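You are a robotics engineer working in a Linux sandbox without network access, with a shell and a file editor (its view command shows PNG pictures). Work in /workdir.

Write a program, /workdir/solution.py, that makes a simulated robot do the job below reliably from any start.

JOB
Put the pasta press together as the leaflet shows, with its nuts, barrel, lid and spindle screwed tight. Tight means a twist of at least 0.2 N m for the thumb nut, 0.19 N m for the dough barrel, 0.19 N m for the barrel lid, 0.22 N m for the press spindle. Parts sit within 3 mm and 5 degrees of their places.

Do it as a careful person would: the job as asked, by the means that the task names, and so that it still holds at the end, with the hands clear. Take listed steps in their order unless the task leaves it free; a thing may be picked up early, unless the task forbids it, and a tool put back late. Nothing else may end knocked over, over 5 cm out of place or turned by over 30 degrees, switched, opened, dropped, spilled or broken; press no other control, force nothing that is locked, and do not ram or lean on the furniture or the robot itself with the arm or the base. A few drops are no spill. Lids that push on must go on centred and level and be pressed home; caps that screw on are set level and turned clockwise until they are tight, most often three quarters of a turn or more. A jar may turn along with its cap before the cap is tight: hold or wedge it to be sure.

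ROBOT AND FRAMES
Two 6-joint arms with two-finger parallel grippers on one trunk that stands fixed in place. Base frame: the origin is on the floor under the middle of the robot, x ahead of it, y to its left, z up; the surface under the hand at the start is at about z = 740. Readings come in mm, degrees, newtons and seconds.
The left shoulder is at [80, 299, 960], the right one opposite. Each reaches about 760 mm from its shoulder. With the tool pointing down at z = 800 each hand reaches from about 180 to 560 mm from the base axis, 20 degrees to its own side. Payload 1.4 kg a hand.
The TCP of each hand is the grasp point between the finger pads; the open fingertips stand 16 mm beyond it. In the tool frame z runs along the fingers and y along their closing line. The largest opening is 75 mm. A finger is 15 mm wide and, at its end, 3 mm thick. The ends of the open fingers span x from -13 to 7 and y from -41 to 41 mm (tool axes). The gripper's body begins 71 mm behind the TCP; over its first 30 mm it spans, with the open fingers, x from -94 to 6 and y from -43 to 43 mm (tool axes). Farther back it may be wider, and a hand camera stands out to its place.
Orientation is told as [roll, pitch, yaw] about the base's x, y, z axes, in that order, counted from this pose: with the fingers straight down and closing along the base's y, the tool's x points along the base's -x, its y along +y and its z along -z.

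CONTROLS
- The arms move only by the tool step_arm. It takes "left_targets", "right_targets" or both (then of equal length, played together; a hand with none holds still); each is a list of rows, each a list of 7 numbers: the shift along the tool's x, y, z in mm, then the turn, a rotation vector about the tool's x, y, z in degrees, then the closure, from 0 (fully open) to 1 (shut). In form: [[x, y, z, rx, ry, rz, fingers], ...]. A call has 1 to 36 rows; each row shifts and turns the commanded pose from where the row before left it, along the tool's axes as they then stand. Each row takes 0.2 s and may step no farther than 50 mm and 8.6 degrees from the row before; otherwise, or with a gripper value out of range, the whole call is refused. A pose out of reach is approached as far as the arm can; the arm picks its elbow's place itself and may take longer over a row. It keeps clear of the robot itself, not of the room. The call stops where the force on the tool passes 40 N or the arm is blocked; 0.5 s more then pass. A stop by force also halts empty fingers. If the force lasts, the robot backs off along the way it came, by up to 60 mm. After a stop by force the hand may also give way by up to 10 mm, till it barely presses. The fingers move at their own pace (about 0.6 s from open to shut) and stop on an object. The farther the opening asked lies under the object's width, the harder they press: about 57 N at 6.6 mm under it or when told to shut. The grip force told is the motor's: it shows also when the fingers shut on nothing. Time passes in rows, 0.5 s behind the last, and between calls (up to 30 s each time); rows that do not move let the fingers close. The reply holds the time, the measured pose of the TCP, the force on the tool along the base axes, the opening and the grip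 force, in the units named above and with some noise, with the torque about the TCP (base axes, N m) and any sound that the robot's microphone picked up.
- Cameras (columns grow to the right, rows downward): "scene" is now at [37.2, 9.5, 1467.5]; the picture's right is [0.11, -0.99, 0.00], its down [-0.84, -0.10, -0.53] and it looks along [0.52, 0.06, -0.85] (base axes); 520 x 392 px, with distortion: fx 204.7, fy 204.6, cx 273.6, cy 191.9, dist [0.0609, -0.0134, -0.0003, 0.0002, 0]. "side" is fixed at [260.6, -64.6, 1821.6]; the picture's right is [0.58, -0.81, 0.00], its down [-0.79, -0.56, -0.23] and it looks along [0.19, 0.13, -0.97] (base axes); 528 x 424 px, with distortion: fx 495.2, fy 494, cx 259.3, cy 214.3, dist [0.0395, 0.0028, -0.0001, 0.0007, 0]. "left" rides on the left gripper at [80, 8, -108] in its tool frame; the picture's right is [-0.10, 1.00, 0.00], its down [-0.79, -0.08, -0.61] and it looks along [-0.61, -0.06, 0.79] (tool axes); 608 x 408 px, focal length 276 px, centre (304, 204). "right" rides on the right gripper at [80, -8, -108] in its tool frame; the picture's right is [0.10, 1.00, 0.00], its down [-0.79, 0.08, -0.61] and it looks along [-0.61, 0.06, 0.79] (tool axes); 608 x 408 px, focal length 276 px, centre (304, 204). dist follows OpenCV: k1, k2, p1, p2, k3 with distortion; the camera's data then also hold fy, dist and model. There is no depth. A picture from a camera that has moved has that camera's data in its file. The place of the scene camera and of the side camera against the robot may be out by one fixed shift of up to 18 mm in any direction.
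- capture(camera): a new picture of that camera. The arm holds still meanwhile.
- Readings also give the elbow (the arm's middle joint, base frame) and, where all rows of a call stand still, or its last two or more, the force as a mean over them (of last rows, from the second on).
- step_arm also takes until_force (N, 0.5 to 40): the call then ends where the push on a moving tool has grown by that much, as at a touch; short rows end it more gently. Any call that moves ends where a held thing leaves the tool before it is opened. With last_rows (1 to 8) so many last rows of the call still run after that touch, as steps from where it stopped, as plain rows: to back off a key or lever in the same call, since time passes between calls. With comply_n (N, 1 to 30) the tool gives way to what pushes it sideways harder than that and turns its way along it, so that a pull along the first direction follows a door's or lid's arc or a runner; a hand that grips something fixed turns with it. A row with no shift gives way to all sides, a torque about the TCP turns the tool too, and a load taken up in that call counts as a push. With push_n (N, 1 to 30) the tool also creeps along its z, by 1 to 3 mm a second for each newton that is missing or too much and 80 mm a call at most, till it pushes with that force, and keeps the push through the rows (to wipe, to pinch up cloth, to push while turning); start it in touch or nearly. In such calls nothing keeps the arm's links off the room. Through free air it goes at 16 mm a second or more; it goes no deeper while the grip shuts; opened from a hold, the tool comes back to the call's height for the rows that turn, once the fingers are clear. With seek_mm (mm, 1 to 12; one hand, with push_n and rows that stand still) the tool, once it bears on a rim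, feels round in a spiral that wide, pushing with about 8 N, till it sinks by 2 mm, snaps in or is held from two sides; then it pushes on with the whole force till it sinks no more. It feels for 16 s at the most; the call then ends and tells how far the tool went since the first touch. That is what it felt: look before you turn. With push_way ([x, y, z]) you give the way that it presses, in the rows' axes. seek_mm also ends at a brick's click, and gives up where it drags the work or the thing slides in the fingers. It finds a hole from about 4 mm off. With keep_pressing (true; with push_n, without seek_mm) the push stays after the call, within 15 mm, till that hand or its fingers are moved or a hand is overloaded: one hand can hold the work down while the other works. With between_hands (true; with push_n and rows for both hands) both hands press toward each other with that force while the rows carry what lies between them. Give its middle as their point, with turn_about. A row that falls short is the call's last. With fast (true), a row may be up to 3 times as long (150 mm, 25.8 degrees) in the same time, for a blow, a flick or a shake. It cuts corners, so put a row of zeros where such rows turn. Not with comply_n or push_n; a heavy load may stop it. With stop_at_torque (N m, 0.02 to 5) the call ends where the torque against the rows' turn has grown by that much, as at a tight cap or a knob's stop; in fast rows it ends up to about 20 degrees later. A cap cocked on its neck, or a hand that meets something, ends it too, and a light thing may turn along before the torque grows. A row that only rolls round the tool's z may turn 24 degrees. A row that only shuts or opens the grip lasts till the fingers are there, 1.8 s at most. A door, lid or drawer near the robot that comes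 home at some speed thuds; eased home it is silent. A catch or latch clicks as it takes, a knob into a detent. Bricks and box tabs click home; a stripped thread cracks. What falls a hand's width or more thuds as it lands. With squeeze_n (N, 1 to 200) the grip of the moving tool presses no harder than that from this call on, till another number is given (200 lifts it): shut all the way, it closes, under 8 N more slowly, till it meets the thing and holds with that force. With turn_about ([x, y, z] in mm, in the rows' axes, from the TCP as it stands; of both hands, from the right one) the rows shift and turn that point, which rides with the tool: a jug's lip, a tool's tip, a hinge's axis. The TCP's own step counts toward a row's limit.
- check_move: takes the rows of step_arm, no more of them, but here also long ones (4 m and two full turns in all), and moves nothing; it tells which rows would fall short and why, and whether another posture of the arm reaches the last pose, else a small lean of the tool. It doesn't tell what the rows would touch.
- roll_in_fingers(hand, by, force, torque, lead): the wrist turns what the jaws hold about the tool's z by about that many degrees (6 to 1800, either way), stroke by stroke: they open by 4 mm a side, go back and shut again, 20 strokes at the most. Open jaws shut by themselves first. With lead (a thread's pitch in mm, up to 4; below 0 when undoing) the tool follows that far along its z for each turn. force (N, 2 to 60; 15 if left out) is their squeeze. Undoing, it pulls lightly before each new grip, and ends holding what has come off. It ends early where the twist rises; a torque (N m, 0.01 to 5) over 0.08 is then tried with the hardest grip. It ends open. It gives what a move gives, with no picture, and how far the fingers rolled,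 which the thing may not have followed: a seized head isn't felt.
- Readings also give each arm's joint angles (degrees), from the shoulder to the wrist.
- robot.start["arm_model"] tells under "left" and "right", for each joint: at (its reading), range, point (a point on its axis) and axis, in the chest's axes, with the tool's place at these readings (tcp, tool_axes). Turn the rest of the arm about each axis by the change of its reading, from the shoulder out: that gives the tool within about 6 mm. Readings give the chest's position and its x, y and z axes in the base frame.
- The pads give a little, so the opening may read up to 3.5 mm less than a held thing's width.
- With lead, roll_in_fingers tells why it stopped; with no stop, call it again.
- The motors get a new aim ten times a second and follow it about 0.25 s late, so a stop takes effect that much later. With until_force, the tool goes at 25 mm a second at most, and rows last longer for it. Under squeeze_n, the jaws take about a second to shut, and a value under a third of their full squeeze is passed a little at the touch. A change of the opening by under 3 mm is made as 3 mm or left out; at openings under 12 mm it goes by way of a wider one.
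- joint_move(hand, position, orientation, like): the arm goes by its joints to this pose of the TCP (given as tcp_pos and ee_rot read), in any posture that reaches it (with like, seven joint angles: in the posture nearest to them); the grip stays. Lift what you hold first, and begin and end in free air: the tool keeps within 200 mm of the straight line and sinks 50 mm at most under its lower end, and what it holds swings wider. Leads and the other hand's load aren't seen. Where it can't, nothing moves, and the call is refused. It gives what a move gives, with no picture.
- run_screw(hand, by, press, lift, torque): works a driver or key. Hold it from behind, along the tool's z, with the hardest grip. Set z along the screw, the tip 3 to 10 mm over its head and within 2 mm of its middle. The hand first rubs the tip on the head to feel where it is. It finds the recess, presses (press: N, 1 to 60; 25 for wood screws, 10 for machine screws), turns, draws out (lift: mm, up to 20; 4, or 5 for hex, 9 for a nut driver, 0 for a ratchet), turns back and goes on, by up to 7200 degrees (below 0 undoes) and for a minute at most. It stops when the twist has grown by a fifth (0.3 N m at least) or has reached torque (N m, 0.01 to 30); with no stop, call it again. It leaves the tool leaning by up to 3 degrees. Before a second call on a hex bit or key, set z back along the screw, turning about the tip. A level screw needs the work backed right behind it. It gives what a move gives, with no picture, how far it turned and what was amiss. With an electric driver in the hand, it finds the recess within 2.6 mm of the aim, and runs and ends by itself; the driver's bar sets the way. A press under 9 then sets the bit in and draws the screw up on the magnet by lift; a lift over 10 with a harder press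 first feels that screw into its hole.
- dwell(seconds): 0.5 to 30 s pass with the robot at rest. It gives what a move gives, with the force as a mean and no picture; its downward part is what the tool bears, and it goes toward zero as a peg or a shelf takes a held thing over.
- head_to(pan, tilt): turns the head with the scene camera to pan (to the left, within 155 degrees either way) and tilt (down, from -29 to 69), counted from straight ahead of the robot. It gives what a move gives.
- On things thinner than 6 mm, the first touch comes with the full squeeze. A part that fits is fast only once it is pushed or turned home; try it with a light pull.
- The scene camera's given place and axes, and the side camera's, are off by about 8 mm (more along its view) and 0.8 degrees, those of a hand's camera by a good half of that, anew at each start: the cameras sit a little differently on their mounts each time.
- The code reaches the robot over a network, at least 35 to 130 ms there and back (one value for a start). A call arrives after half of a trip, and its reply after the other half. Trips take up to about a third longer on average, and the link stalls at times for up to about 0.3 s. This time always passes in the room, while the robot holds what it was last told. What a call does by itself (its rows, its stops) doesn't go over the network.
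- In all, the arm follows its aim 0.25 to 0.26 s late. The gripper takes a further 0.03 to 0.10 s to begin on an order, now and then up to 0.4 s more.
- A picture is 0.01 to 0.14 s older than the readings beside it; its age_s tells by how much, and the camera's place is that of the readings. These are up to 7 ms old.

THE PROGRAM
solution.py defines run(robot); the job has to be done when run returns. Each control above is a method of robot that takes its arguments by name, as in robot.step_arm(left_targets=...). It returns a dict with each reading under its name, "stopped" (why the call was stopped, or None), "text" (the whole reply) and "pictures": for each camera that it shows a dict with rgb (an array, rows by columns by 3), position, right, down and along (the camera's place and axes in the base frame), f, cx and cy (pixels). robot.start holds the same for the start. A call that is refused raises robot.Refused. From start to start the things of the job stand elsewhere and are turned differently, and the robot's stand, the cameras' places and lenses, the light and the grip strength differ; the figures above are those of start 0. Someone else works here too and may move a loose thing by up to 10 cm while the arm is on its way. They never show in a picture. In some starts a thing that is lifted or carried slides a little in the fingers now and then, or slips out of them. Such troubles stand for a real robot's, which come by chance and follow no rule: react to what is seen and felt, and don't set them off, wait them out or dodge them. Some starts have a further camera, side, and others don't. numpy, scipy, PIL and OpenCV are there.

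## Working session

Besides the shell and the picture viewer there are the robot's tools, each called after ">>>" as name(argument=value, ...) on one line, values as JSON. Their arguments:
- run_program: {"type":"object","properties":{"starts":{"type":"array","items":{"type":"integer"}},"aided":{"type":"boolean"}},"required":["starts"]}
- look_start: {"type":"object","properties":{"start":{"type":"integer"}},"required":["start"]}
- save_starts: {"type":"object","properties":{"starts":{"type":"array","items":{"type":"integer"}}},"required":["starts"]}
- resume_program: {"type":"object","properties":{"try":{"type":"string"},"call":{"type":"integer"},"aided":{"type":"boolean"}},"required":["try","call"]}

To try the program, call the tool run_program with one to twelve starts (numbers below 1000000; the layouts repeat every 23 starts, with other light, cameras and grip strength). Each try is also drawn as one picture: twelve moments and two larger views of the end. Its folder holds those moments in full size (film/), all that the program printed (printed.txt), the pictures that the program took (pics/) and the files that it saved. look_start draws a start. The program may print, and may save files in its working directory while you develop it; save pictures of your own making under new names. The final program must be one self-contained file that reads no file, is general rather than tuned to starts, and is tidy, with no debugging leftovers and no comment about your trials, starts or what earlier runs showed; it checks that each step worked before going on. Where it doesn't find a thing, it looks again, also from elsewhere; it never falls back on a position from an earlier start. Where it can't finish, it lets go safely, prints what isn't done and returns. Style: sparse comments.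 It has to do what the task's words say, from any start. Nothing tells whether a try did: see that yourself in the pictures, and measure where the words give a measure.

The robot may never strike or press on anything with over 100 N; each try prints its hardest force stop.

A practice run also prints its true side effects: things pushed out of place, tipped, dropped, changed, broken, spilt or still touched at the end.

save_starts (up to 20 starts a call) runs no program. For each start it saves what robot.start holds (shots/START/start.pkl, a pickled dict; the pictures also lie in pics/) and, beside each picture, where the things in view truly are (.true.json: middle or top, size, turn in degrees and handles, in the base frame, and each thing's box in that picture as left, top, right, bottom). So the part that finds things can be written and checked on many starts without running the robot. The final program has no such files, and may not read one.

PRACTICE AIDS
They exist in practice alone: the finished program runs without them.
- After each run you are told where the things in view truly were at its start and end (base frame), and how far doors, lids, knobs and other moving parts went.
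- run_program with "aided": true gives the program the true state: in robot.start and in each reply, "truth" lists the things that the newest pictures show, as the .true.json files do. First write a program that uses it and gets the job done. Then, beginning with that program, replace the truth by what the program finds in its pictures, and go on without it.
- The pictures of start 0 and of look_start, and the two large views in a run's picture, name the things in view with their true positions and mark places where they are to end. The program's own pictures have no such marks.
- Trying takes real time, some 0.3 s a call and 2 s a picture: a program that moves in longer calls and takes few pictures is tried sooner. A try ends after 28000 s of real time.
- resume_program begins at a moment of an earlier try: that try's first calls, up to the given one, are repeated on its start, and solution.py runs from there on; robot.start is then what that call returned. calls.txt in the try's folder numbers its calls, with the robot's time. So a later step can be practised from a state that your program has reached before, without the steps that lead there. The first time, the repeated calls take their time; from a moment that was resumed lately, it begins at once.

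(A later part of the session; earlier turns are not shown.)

```bash
cd /workdir/dev; cat src/a_geometry.py src/b_shapes.py src/c_vision.py
```

```text
"""Assembles the pasta press with the two arms, guided by the hand cameras. Units: mm, degrees."""
from collections import namedtuple
from functools import cache
from itertools import islice, product

import cv2
import numpy as np
from numpy.linalg import norm
from scipy.optimize import least_squares
from scipy.spatial.transform import Rotation

TABLE = 740.0
SIDES = {"left": 1, "right": -1}
UP = np.array([0.0, 0.0, 1.0])


class Setback(Exception):
    """A step did not work."""


# ---------------------------------------------------------------- frames

def turn(vector):
    return cv2.Rodrigues(np.radians(np.asarray(vector, float)))[0]


def turn_of(R):
    return Rotation.from_matrix(R).as_rotvec(degrees=True)


def rx(angle):
    c, s = np.cos(np.radians(angle)), np.sin(np.radians(angle))
    return np.array([[1, 0, 0], [0, c, -s], [0, s, c]])


def ry(angle):
    c, s = np.cos(np.radians(angle)), np.sin(np.radians(angle))
    return np.array([[c, 0, s], [0, 1, 0], [-s, 0, c]])


def rz(angle):
    c, s = np.cos(np.radians(angle)), np.sin(np.radians(angle))
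    return np.array([[c, -s, 0], [s, c, 0], [0, 0, 1]])


def frame(R=np.eye(3), p=(0, 0, 0)):
    T = np.eye(4)
    T[:3, :3], T[:3, 3] = R, p
    return T


def shift(*p):
    return frame(p=p)


def nudge(six):
    return frame(turn(six[3:]), six[:3])


def inv(T):
    return frame(T[:3, :3].T, -T[:3, :3].T @ T[:3, 3])


def apply(T, points):
    return np.asarray(points, float) @ T[:3, :3].T + T[:3, 3]


def cross(a, b):
    return np.array([a[1] * b[2] - a[2] * b[1], a[2] * b[0] - a[0] * b[2], a[0] * b[1] - a[1] * b[0]])


def heading(v):
    return np.degrees(np.arctan2(v[1], v[0]))


def lean(T):
    return np.degrees(np.arccos(np.clip(T[2, 2], -1, 1)))


def toppled(T):
    return lean(T) > 45


def wrap(angle, period=360):
    return (angle + period / 2) % period - period / 2


@cache
def circle(radius, count, phase=0):
    a = np.radians(phase + 360 * np.arange(count) / count)
    return radius * np.c_[np.cos(a), np.sin(a)]


# ---------------------------------------------------------------- arm kinematics

DOWN = np.diag([-1.0, 1.0, -1.0])
UPPER, FORE, WRIST, HAND = 264.0, np.array([-60.0, 0, 245]), 74.0, np.array([44.0, 0, 166.3])
BEND = np.degrees(np.arctan2(-FORE[0], FORE[2]))
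LOWEST, HIGHEST = np.array([-120, -85, BEND + 12, -86, -86, -116]), np.array([120, 115, 170, 86, 86, 116])


def shoulder(side):
    return np.array([60.0, 300.0 * side, 960.0])


def pointing(yaw, tilt=0):
    """Tool axes with the fingers down, leaning forward by tilt, and turned by yaw."""
    return rz(yaw) @ ry(-tilt) @ DOWN


def links(side, q):
    """The elbow, the two wrist joints and the tool's frame at joint angles q."""
    R = rz(q[0])
    elbow = shoulder(side) + R @ (ry(q[1]) @ [0, 0, UPPER] + [20, 0, 0])
    R = R @ ry(q[1] + q[2])
    first = elbow + R @ FORE
    R = R @ ry(q[3])
    second = first + R[:, 2] * WRIST
    R = R @ rx(q[4]) @ rz(q[5])
    return elbow, first, second, frame(R, second + R @ HAND)


def forward(side, q):
    return links(side, q)[3]


def inverse(side, T):
    """Joint angles for a tool frame, or None beyond the arm's length."""
    w = T[:3, 3] - T[:3, :3] @ HAND - shoulder(side)
    swing = heading(w)
    M = rz(-swing) @ T[:3, :3]
    pitch = np.degrees(np.arctan2(M[0, 2], M[2, 2])) % 360
    aside = -np.degrees(np.arcsin(np.clip(M[1, 2], -1, 1)))
    roll = heading(((ry(pitch) @ rx(aside)).T @ M)[:, 0])
    out = np.hypot(w[0], w[1]) - 20 - WRIST * np.sin(np.radians(pitch))
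    up = w[2] - WRIST * np.cos(np.radians(pitch))
    fore = norm(FORE)
    c = (out ** 2 + up ** 2 - UPPER ** 2 - fore ** 2) / (2 * UPPER * fore)
    if abs(c) > 1:
        return None
    fold = np.arccos(c)
    upper = np.degrees(np.arctan2(out, up) - np.arctan2(fore * np.sin(fold), UPPER + fore * c))
    elbow = np.degrees(fold) + BEND
    return np.array([swing, upper, elbow, pitch - upper - elbow, aside, roll])


def spare(q):
    """How many degrees q keeps from the joint limits."""
    return -99.0 if q is None else min((q - LOWEST).min(), (HIGHEST - q).min())


# An arm's errors: joint offsets, sag, backlash, shoulder place, camera mount and a local rest.
OFFSET, SAG, PLAY, STAND, MOUNT, REST = (slice(0, 6), slice(6, 9), slice(9, 15), slice(15, 21),
                                         slice(21, 27), slice(27, 33))
ERROR_MEAN = np.r_[np.zeros(6), .5, 1.2, 4, .18, .08, .03, .1, .15, .1, 0, 0, 0, 0, -.5, np.zeros(13)]
ERROR_SPREAD = np.r_[.4, .7, .9, 3, 2, 3, .5, 1.2, 3, .06, .06, .05, .2, .08, .25, 10, 6, 5, .3, .5, .3,
                     4, 4, 6, .35, .35, .35, .6, .6, .5, .13, .13, .13]


def levers(q):
    """The arm's weight about its three level joints."""
    own = np.sin(np.radians([q[1], q[1] + q[2] - BEND, q[1] + q[2] + q[3]])) * [.79, .4, .11]
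    return np.cumsum(own[::-1])[::-1]


def true_tool(side, q, lag, errors, rest=1.0):
    """Where the tool truly is when the joints read q and trail their command by lag."""
    q = q + errors[OFFSET] + errors[PLAY] * np.clip(lag / [.4, 1, 1, 1, .6, 1], -1, 1)
    q[1:4] += errors[SAG] * levers(q)
    stand = shift(*shoulder(side)) @ nudge(errors[STAND]) @ shift(*-shoulder(side))
    return stand @ forward(side, q) @ nudge(rest * errors[REST])


def mount(side, errors):
    return frame(rz(90 + 5.6 * side) @ rx(-37.75), [79.9, 7.8 * side, -107.7]) @ nudge(errors[MOUNT])


# ---------------------------------------------------------------- the parts

class Shape:
    """Edges and bulk of a part in its own frame, whose origin is the middle of its foot."""

    def __init__(self, edges, tubes=(), patches=(), period=0):
        self.edges = edges
        self.tubes = tubes      # x, y, inner radius, outer radius, foot, top
        self.patches = patches  # colour, inner radius, outer radius, z
        self.period = period    # the turn after which it looks the same; 0 if round
        self.radius = max((np.hypot(t[0], t[1]) + t[3] for t in tubes), default=0)
        self.core = self.radius if self.radius > 80 else min(self.radius, 33)
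        self.height = max((t[5] for t in tubes), default=0)


# Edges. One that often does not show is faint: its absence counts for little.
Ring = namedtuple("Ring", "radius z sure x y axes half", defaults=[1, 0, 0, np.eye(3), 181])
Bar = namedtuple("Bar", "a b radius sure", defaults=[0, 1])
FAINT = .25


def post(radius, foot, top, sure=1, x=0, y=0):
    return Bar((x, y, foot), (x, y, top), radius, sure)


RODS = circle(66, 3, 90)
HOLES = circle(12.5, 6)
DISC = Shape([Ring(81.6, 11.2), Ring(81.7, 1)], [(0, 0, 0, 81.6, 0, 11.2)], [("red", 40, 78, 12)])
SHAPES = {
    "base": Shape(DISC.edges + [e for x, y in RODS for e in (Ring(3.5, 95, 1, x, y), post(4, 14, 93, 1, x, y))],
                  DISC.tubes + [(x, y, 0, 3.7, 0, 95) for x, y in RODS], DISC.patches, 120),
    "dish": Shape([Ring(49.8, 26), Ring(46.3, 26, FAINT), Ring(45.9, 5.4)],
                  [(0, 0, 46.2, 49.8, 21, 26), (0, 0, 0, 31, 0, 9), (0, 0, 43, 46.2, 6, 21), (0, 0, 0, 45, 6, 9)],
                  [("white", 0, 44, 26)]),
    "leg": Shape([Ring(10.9, 60), Ring(4.5, 60), Ring(10.9, 0), Ring(4.5, 0), post(10.9, 0, 60)],
                 [(0, 0, 0, 10.9, 0, 60)], [("wood", 6, 10, 60), ("dark", 0, 3, 60)]),
    "plate": Shape([Ring(22.7, 17.3), Ring(24.8, 17.3)]
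                   + [e for (x, y), R in zip(RODS, (rz(90), rz(210), rz(330))) for e in (
                       Ring(4.75, 7.8, 1, x, y), Ring(12.9, 7.8, 1, x, y, R, 125), Ring(34, 7.7, 1, 0, 0, R @ rz(180), 41),
                       Bar(R @ [36, 10, 7.8], R @ [57, 10, 7.8]), Bar(R @ [36, -10, 7.8], R @ [57, -10, 7.8]))],
                   [(0, 0, 22.7, 24.8, 0, 17.3), (0, 0, 19, 34, 0, 7.7)]
                   + [(k * x, k * y, 0, r, 0, 7.8) for x, y in RODS for k, r in ((1, 12.9), (.66, 10))],
                   [("steel", 24, 32, 10)], 120),
    "nut": Shape([Ring(13.3, 14), Ring(4.2, 13.8), Ring(13.5, 4.1), Ring(8.9, 0), Ring(4.2, 0), post(13.7, 4, 14, FAINT)],
                 [(0, 0, 0, 13.3, 4, 14), (0, 0, 0, 8.7, 0, 4)], [("brass", 6, 12, 14), ("dark", 0, 2.5, 14)]),
    "die": Shape([Ring(21, 17.5), Ring(21.5, 0), post(21.7, 0, 17, FAINT)]
                 + [Ring(4, z, 1, x, y) for z, holes in ((17.5, HOLES), (0, HOLES[1:])) for x, y in holes],
                 [(0, 0, 0, 21.5, 0, 17.5)], [("brass", 17, 20, 18), ("brass", 0, 7, 18), ("spotted", 11, 14, 18)], 60),
    "barrel": Shape([Ring(22.7, 77), Ring(24.8, 77), Ring(28.7, 67.4, FAINT), Ring(28.6, 0, FAINT), Ring(26, 0, FAINT),
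                     post(29, 0, 68, FAINT), post(25.3, 68, 77, FAINT)],
                    [(0, 0, 22.7, 25, 8, 77), (0, 0, 25, 28.7, 0, 67.4)],
                    [("steel", 23, 26, 77), ("dark", 0, 19, 77)]),
    "piston": Shape([Ring(21.8, 19.3), Ring(22, 0), Ring(6, 40.3, FAINT), post(7, 20, 40), post(22, 0, 19)],
                    [(0, 0, 0, 21.8, 0, 19.3), (0, 0, 0, 6.5, 0, 40.3)], [("white", 0, 19, 20)]),
    "lid": Shape([Ring(29, 16), Ring(28.9, 0), Ring(5.5, 21), Ring(12, 21.2, FAINT), Ring(11.9, 16.4, FAINT),
                  Ring(25.5, 0, FAINT), post(29, 0, 16)],
                 [(0, 0, 0, 29, 0, 16), (0, 0, 0, 12, 0, 21)], [("red", 8, 26, 16)]),
    "spindle": Shape([Ring(11.7, 55), Ring(13.4, 35.2, FAINT), Ring(9, 27.3, FAINT), Ring(4.2, .8, FAINT),
                      post(13.4, 36, 54, FAINT), post(8.9, 28, 36, FAINT), post(4.6, 1, 28)]
                     + [Bar((13 * s, 0, 45), (32 * s, 0, 45), 6) for s in (1, -1)]
                     + [Ring(5.9, 45, FAINT, 31.7 * s, 0, ry(90)) for s in (1, -1)],
                     [(0, 0, 0, 4.3, 0, 28), (0, 0, 0, 9, 27.3, 36), (0, 0, 0, 13.2, 35.2, 53), (0, 0, 0, 11.7, 53, 55)]
                     + [(x, 0, 0, 5.5, 40, 50) for x in (-26.5, -17, 17, 26.5)], [("steel", 0, 10, 55)], 180),
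    "holder": Shape([Ring(5.7, 30), Ring(27.6, 28.5), Ring(27.6, 0)], [(0, 0, 0, 27.6, 0, 28.5)],
                    [("wood", 9, 25, 30), ("dark", 0, 3.5, 30)]),
}

# How far from upright each part can come to rest after a fall.
TIPS = dict(leg=(90,), nut=(90, 180), die=(90, 180), barrel=(90, 180), piston=(90, 126, 180), lid=(90, 180),
            spindle=(90,))


def resting(shape, xy, yaw=0, tip=0, floor=TABLE):
    """The frame of a part that rests with its middle over xy, its top tipped toward the heading yaw."""
    R = rz(yaw) @ ry(tip) @ rz(90 * (tip > 0))
    lowest = min(z * R[2, 2] - outer * norm(R[:2, 2]) for *_, outer, foot, top in shape.tubes for z in (foot, top))
    return frame(R, [*(xy - R[:2, 2] * shape.height / 2), floor - lowest])


def moved(edge, T):
    if isinstance(edge, Bar):
        return edge._replace(a=apply(T, edge.a), b=apply(T, edge.b))
    x, y, z = apply(T, [edge.x, edge.y, edge.z])
    return edge._replace(x=x, y=y, z=z, axes=T[:3, :3] @ edge.axes)


def tubes_at(shape, T):
    """The bulk of a shape at T, as upright tubes."""
    if toppled(T):
        middle = apply(T, UP * shape.height / 2)
        return [(*middle[:2], 0, np.hypot(shape.radius, shape.height / 2), TABLE, 2 * middle[2] - TABLE + 5)]
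    return [(*apply(T, [x, y, 0])[:2], inner, outer, T[2, 3] + foot, T[2, 3] + top)
            for x, y, inner, outer, foot, top in shape.tubes]


# A finger's corners in the tool frame; y counts outward from its pad.
FINGER = np.array([[8.2, 0, 11.4], [7.3, 2.4, 13.3], [5, 1.7, 16.5], [-2.1, 0, 16.5], [-4, 2, 16.5], [-17.9, 0, -2],
                   [-47.8, 0, -48], [8.5, 0, -64], [8.9, 6.4, -16], [9.1, 21.8, -53], [8, 23.5, -64]])


def finger_edges(gap):
    ends = [(FINGER[1], FINGER[8]), (FINGER[8], FINGER[9]), (FINGER[0], FINGER[1])]
    if gap > 60:
        ends += [(FINGER[3], FINGER[5]), (FINGER[5], FINGER[6])]
    return Shape([Bar(*(np.array(pair) + [0, gap / 2, 0]) * [1, s, 1]) for pair in ends for s in (1, -1)])


def hidden(points, eye, tubes, skin=.35):
    """Which points the tubes hide from the eye."""
    out = np.zeros(len(points), bool)
    d = eye - points
    dz = np.where(abs(d[:, 2]) < 1e-6, 1e-6, d[:, 2])
    a = (d[:, :2] ** 2).sum(1) + 1e-9
    for x, y, inner, outer, foot, top in tubes:
        p = points[:, :2] - [x, y]
        t0, t1 = (foot + skin - points[:, 2]) / dz, (top - skin - points[:, 2]) / dz
        b, c = (p * d[:, :2]).sum(1), (p ** 2).sum(1)
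        root = np.sqrt(np.maximum(b * b - a * (c - (outer - skin) ** 2), 0))
        enter = np.maximum(np.maximum(np.minimum(t0, t1), (-b - root) / a), 0)
        leave = np.minimum(np.minimum(np.maximum(t0, t1), (root - b) / a), 1)
        hit = enter < leave
        if inner:
            far = np.maximum(c + 2 * b * enter + a * enter ** 2, c + 2 * b * leave + a * leave ** 2)
            hit &= far > (inner + skin) ** 2
        out |= hit
    return out


def trace(edge, eye, step):
    """Points about a step apart on an edge as seen from the eye, and its directions there."""
    if isinstance(edge, Ring):
        spokes = circle(1, int(np.clip(6.3 * edge.radius / step, 10, 90)))
        spokes = spokes[abs(heading(spokes.T)) < edge.half]
        return edge.radius * spokes @ edge.axes.T[:2] + [edge.x, edge.y, edge.z], spokes[:, ::-1] * [-1, 1] @ edge.axes.T[:2]
    a, way = np.array(edge.a, float), np.subtract(edge.b, edge.a)
    axis = way / norm(way)
    off = eye - a - axis * ((eye - a) @ axis)
    if norm(off) < 1.5 * edge.radius + 1:
        return np.zeros((2, 0, 3))
    count = np.clip(norm(way) * norm(off) / norm(eye - a) / step, 2, 20)
    along, c = a + np.linspace(0, 1, int(count) + 2)[1:-1, None] * way, edge.radius / norm(off)
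    points = np.vstack([along + c * (c * off + s * np.sqrt(1 - c * c) * cross(axis, off)) for s in (1, -1)[:1 + (c > 0)]])
    return points, np.tile(axis, (len(points), 1))


def outline(shape, eye, step):
    """The points of a shape's edges that the eye sees, their directions, and how sure they are to show."""
    points, ways = zip(*(trace(edge, eye, step) for edge in shape.edges))
    sure = np.repeat([edge.sure for edge in shape.edges], [len(p) for p in points])
    points, ways = np.concatenate(points), np.concatenate(ways)
    shown = ~hidden(points, eye, shape.tubes)
    return points[shown], ways[shown], sure[shown]


# ---------------------------------------------------------------- pictures

MAP_CORNER, MAP_SIZE, CELL = np.array([110.0, -690.0]), (375, 640), 2.0
SCATTER = np.random.default_rng(0).normal(size=(1200, 6))


def ramp(value, low, high):
    return np.clip((value - low) / (high - low), 0, 1)


def graded(fits, sure):
    """The mean of how well each point of an outline fits; faint points count where they show."""
    return fits.sum(-1) / np.maximum(fits, sure).sum(-1)


class Picture:
    """A hand camera's picture with the readings of its arm."""

    def __init__(self, shot, side, q, lag, gap):
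        self.side, self.q, self.lag, self.gap = side, q, lag, gap
        self.f, self.centre = shot["f"], np.array([shot["cx"], shot["cy"]]) - .5
        self.image = cv2.GaussianBlur(np.float32(shot["rgb"][:300]), (0, 0), .7)  # below lies the gripper
< truncated lines 354-409 >
... blockers:
            back = inv(A)
            shown &= ~hidden(apply(back, X), back[:3, 3], shape.tubes)
        return shown

    def edges(self, shape, A, blockers=None):
        """The visible outline of a shape at A: camera points, pixels, pixel normals and sureness."""
        points, ways, sure = outline(shape, inv(A)[:3, 3], 3 * norm(A[:3, 3]) / self.f)
        X, ways = apply(A, points), ways @ A[:3, :3].T
        if blockers is not None:
            shown = self.visible(X, blockers)
            X, ways, sure = X[shown], ways[shown], sure[shown]
        u = self.pixels(X)
        t = self.pixels(X + .1 * ways) - u
        return X, u, np.c_[-t[:, 1], t[:, 0]] / (norm(t, axis=1, keepdims=True) + 1e-9), sure

    def support(self, u, n):
        """How well the picture's edges follow each point of an outline, up to 1; u may be a stack of outlines."""
        s = self.sample(self.slopes, u)
        across = s[..., 0] * n[:, 0] ** 2 + 2 * s[..., 1] * n[:, 0] * n[:, 1] + s[..., 2] * n[:, 1] ** 2
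        total = s[..., 0] + s[..., 2]
        return (2 * across - total) / (total + 1e-3) * np.sqrt(total) / (np.sqrt(total) + 8)

    def best_shift(self, u, n, sure, spread):
        """The shift of an outline, within the covariance spread, that fits best, and its support."""
        reach = int(min(3 * np.sqrt(spread.diagonal().max()), 45)) + 1
        grid = np.mgrid[-reach:reach + 1, -reach:reach + 1].reshape(2, -1).T
        far = (grid @ np.linalg.inv(spread) * grid).sum(1)
        grid, far = grid[far <= 10], far[far <= 10]
        thin = slice(None, None, 1 + len(u) * len(grid) // 300000)
        scores = graded(self.support(u[thin] + grid[:, None], n[thin]), sure[thin])
        best = np.argmax(scores - .008 * far)
        return grid[best], scores[best]

    def best_twist(self, u, n, rates, spread):
        """The change of pose, within the covariance spread, that lays an outline best on the picture's edges."""
        thin = slice(None, None, 1 + len(u) // 100)
        u, n, rates = u[thin], n[thin], rates[thin]
        profiles = self.support(u + np.arange(-14, 14.1, .5)[:, None, None] * n, n)
        profiles -= .5 * cv2.blur(profiles, (1, 9))
        values, axes = np.linalg.eigh(spread)
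        root, draws = axes * np.sqrt(np.maximum(values, 0)), np.zeros((1, 6))
        for width in (1.3, .6, .3, .15):
            draws = draws[np.arange(len(SCATTER)) % len(draws)] + width * SCATTER
            index = np.clip(np.round(2 * draws @ (rates @ root).T + 28), 0, 56).astype(int)
            scores = profiles[index, np.arange(len(u))].mean(1) - .002 * (draws ** 2).sum(1)
            draws = draws[np.argsort(-scores)[:int(30 * width)]]
        return root @ draws[0]

    def edge_offsets(self, u, n, width):
        """How far along its normal the nearest strong edge lies from each point, and how clear it is."""
        steps = np.arange(-np.ceil(2.2 * width) - 1.5, np.ceil(2.2 * width) + 1.6, .5)
        colours = self.sample(self.image, u[:, None] + steps[None, :, None] * n[:, None])
        slope = norm(colours[:, 2:] - colours[:, :-2], axis=2)
        peak = (slope[:, 1:-1] >= slope[:, :-2]) & (slope[:, 1:-1] >= slope[:, 2:])
        i, j = np.arange(len(u)), (np.sqrt(slope[:, 1:-1]) * peak * np.exp(-.5 * (steps[2:-2] / width) ** 2)).argmax(1)
        a, b, c = slope[i, j], slope[i, j + 1], slope[i, j + 2]
        offsets = steps[j + 2] + .25 * np.clip((a - c) / np.minimum(a - 2 * b + c, -1e-3), -1, 1)
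        return offsets, np.clip((b - 2.5) / (2 + colours.mean((1, 2)) / 13), 0, 1) * peak[i, j]


class Thing:
    def __init__(self, kind, index):
        self.kind, self.shape, self.slot = kind, SHAPES[kind], slice(index, index + 6)
        self.parent = None  # None on the table, a side while held, or the thing it is fixed to
        self.axes = np.eye(3)
        self.known = self.fitted = False
        self.match, self.rod = None, 0


class World:
    """One Kalman filter over both arms' errors and the places of all things."""
    COUNTS = dict(base=1, dish=1, leg=3, plate=1, nut=3, die=1, barrel=1, piston=1, lid=1, spindle=1, holder=1)

    def __init__(self):
        size = len(ERROR_MEAN)
        self.slots = {1: np.arange(size), -1: np.arange(size, 2 * size)}
        kinds = [kind for kind, count in self.COUNTS.items() for _ in range(count)]
        self.things = [Thing(kind, 2 * size + 6 * i) for i, kind in enumerate(kinds)]
        self.x = np.r_[ERROR_MEAN, ERROR_MEAN, np.zeros(6 * len(kinds))]
        self.P = np.diag(np.r_[ERROR_SPREAD, ERROR_SPREAD, np.zeros(6 * len(kinds))] ** 2)
        self.seen_from = {1: np.zeros(6), -1: np.zeros(6)}
        self.strangers = []  # tubes round whatever else stands on the table

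    def all(self, kind):
        return [t for t in self.things if t.kind == kind]

    def one(self, kind):
        return self.all(kind)[0]

    def errors(self, side, x=None):
        return (self.x if x is None else x)[self.slots[side]]

    def kept(self, side, q):
        """The share of the local rest that carries over from the last picture to the posture q."""
        return .9 * np.exp(-norm(q - self.seen_from[side]) / 25)

    def tool(self, side, q, lag):
        return true_tool(side, q, lag, self.errors(side), self.kept(side, q) / .9)

    def local(self, thing, x=None):
        six = (self.x if x is None else x)[thing.slot]
        return frame(turn(six[3:]) @ thing.axes, six[:3])

    def pose(self, thing, x=None):
        T = self.local(thing, x)
        return self.pose(thing.parent, x) @ T if isinstance(thing.parent, Thing) else T

    def place(self, thing, T, spread, parent=None):
        thing.parent, thing.axes, thing.known = parent, T[:3, :3].copy(), True
        self.x[thing.slot] = np.r_[T[:3, 3], 0, 0, 0]
        self.P[thing.slot] = self.P[:, thing.slot] = 0
        self.loosen(thing, spread)

    def stand(self, thing, xy, yaw, spread, yaw_spread=5):
        self.place(thing, frame(rz(yaw), [xy[0], xy[1], TABLE]),
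                   [spread, spread, .1, .03, .03, yaw_spread if thing.shape.period else 0])

    def lay(self, thing, T, spread):
        """Notes that a thing is loose at T, be it toppled or perched on the press."""
        if toppled(T) or T[2, 3] > TABLE + 8:
            self.place(thing, T, [spread, spread, 1, 2, 2, 4])
        else:
            self.stand(thing, T[:2, 3], heading(T[:, 0]), spread)

    def with_riders(self, thing):
        """One shape for a thing and all that is fixed to it."""
        parts = [(thing.shape, np.eye(4))] + [(t.shape, self.local(t)) for t in self.things if t.parent is thing and t.known]
        if len(parts) == 1:
            return thing.shape
        return Shape([moved(edge, T) for shape, T in parts for edge in shape.edges],
                     [tube for shape, T in parts for tube in tubes_at(shape, T)], thing.shape.patches, 360)

    def loosen(self, thing, spread):
        self.P[thing.slot, thing.slot] += np.diag(np.square(spread))

    def doubt(self, share):
        """Takes back some certainty before the same pictures are used again."""
        for slot in self.slots.values():
            self.P[slot, slot] += (share * ERROR_SPREAD) ** 2

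    def cameras(self, pic, x):
        errors = self.errors(pic.side, x)
        on_tool = mount(pic.side, errors)
        return true_tool(pic.side, pic.q, pic.lag, errors) @ on_tool, on_tool

    def in_camera(self, thing, cameras, x):
        """A thing's frame as the camera has it; None stands for the fingers."""
        if thing is None:
            return inv(cameras[1])
        return inv(cameras[thing.parent in (1, -1)]) @ self.pose(thing, x)

    def twists(self, pic, things, x):
        """For each thing, how its place before the camera changes with the filter's state."""
        here = self.cameras(pic, x)
        moved = [(i, self.cameras(pic, x + .01 * (np.arange(len(x)) == i))) for i in self.slots[pic.side]]
        out = {}
        for thing in things:
            B, back = np.zeros((6, len(x))), inv(self.in_camera(thing, here, x))
            own = [t for t in (thing, getattr(thing, "parent", None)) if isinstance(t, Thing)]
            changes = [(i, self.in_camera(thing, c, x)) for i, c in moved]
            changes += [(i, self.in_camera(thing, here, x + .01 * (np.arange(len(x)) == i)))
                        for t in own for i in range(t.slot.start, t.slot.stop)]
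            for i, A in changes:
                D = A @ back
                B[:, i] = np.r_[D[:3, 3], (D[2, 1] - D[1, 2]) / 2, (D[0, 2] - D[2, 0]) / 2, (D[1, 0] - D[0, 1]) / 2] * 100
            out[thing] = B
        return out

    def scene(self, pic, x=None):
        """The frames of the known things before the camera."""
        cameras = (pic.camera, pic.on_tool) if x is None else self.cameras(pic, x)
        frames = {t: self.in_camera(t, cameras, x) for t in self.things
                  if t.known and t.parent != -pic.side and getattr(t.parent, "known", True)}
        return {t: A for t, A in frames.items() if A[2, 3] > 20}

    @staticmethod
    def blockers(frames, A, shape, but=None):
        def near(t, B):
            apart = norm(cross(A[:3, 3], B[:3, 3])) / max(norm(A[:3, 3]), norm(B[:3, 3]))
            return apart < shape.radius + shape.height + t.shape.radius + t.shape.height
        return [(t.shape, B) for t, B in frames.items() if t is not but and near(t, B)]

    def find_heading(self, pic, thing):
        """Turns a thing about its axis to where it fits the picture best."""
        pic.prepare(*self.cameras(pic, self.x))
        A = self.in_camera(thing, (pic.camera, pic.on_tool), self.x)
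        blockers = self.blockers(self.scene(pic), A, thing.shape, thing)

        def support(angle):
            _, u, n, sure = pic.edges(thing.shape, A @ frame(rz(angle)), blockers)
            if len(u) < 8:
                return 0
            step, _ = pic.best_shift(u, n, sure, np.eye(2) * (1.5 * pic.f / A[2, 3]) ** 2)
            return (pic.support(u + step, n) - .1).sum() - abs(angle) / 45

        half = thing.shape.period // 2
        thing.axes = thing.axes @ rz(max(range(-half, half + 1, 3), key=support))

    def observe(self, pic):
        """Fits the known things to a picture. Each thing's match tells how well it fits, None if unseen."""
        rest = self.slots[pic.side][REST]
        kept = self.kept(pic.side, pic.q)
        self.x[rest] *= kept
        self.P[rest] *= kept
        self.P[:, rest] *= kept
        self.P[rest, rest] += (1 - kept ** 2) * ERROR_SPREAD[REST] ** 2
        self.seen_from[pic.side] = pic.q
        pic.prepare(*self.cameras(pic, self.x))
        for thing in self.things:
            thing.match = None
        frames = self.scene(pic)
        shown = [t for t, A in frames.items()
                 if A[2, 3] < 650 and len(pic.edges(t.shape, A, self.blockers(frames, A, t.shape, t))[0]) >= 12]
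        shown.sort(key=lambda t: -t.shape.radius / norm(frames[t][:3, 3]))
        if not any(t.parent == pic.side for t in self.things):
            shown.insert(0, None)
        while shown:
            x, P, matches = self.fit(pic, shown)
            for thing in filter(None, shown):
                thing.match = matches[thing]
            poor = [t for t in shown if matches[t] < .5]
            if not poor:
                self.x, self.P = x, P
                break
            shown.remove(min(poor, key=matches.get))
        pic.prepare(*self.cameras(pic, self.x))

    def reconsider(self, pic, thing, spread):
        """Fits a picture again with a thing's place in doubt; keeps the result if it is clearly better."""
        x, P, matches = self.x.copy(), self.P.copy(), {t: t.match for t in self.things}
        self.loosen(thing, spread)
        self.observe(pic)
        if (thing.match or 0) < max((matches[thing] or 0) + .07, .5):
            self.x, self.P = x, P
            for t in self.things:
                t.match = matches[t]

    def outlines(self, pic, things, x):
        frames, cameras = self.scene(pic, x), self.cameras(pic, x)
        for thing in things:
            A = self.in_camera(thing, cameras, x)
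            if thing is None:
                edges = pic.edges(finger_edges(pic.gap), A)
                yield thing, *(values[edges[1][:, 1] < 290] for values in edges)
            else:
                yield thing, *pic.edges(thing.shape, A, self.blockers(frames, A, thing.shape, thing))

    def fit(self, pic, things):
        def rates(X, n):
            G = np.c_[n * pic.f / X[:, 2:], -(n * X[:, :2]).sum(1) * pic.f / X[:, 2] ** 2]
            return np.c_[G, np.cross(X, G)]

        x, P, twists = self.x.copy(), self.P.copy(), self.twists(pic, things, self.x)
        for thing, B in twists.items():
            _, X, u, n, sure = next(self.outlines(pic, [thing], x))
            if len(X) < 8:
                continue
            J = rates(np.tile(X.mean(0), (2, 1)), np.eye(2)) @ B
            spread = J @ P @ J.T
            if spread.trace() > 18:
                step, support = pic.best_shift(u, n, sure, spread)
                if support > .15:
                    gain = P @ J.T @ np.linalg.inv(spread + 4 * np.eye(2))
                    x, P = x + gain @ step, P - gain @ J @ P
                    _, X, u, n, sure = next(self.outlines(pic, [thing], x))
            G, spread = rates(X, n), B @ P @ B.T
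            if len(X) >= 8 and (G @ spread * G).sum(1).mean() > .5:
                H = 15 * G.T @ G / len(G)
                gain = P @ B.T @ np.linalg.inv(np.eye(6) + H @ spread) @ H
                x, P = x + gain @ pic.best_twist(u, n, G, spread), P - gain @ B @ P
        matches = dict.fromkeys(things, 0.0)
        for width in (1.8, 1.3, 1):
            lines = [(t, rates(X, n) @ twists[t], *pic.edge_offsets(u, n, width), sure)
                     for t, X, u, n, sure in self.outlines(pic, things, x) if len(X) >= 8]
            if not lines:
                break
            J, e = np.vstack([line[1] for line in lines]), np.concatenate([line[2] for line in lines])
            # Neighbouring points share their errors, so a thing counts as a few points only.
            w = np.concatenate([line[3] * line[4] ** .5 * min(1, 25 / line[4].sum()) for line in lines]) / (.45 * width) ** 2
            used = np.flatnonzero(abs(J).sum(0))
            J, before = J[:, used], (x - self.x)
            change = before
            for _ in range(3):
                W = w / (1 + ((e - J @ (change - before)[used]) / (.6 * width)) ** 2)
                H = J.T @ (J * W[:, None])
                gain = self.P[:, used] @ np.linalg.inv(np.eye(len(used)) + H @ self.P[np.ix_(used, used)])
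                change = gain @ (J.T @ (W * (e + J @ before[used])))
            x, P = self.x + change, self.P - gain @ H @ self.P[used]
            for thing, Jt, et, wt, sure in lines:
                matches[thing] = graded(wt * (abs(et - Jt @ (change - before)) < 1), sure)
        return x, (P + P.T) / 2, matches
```

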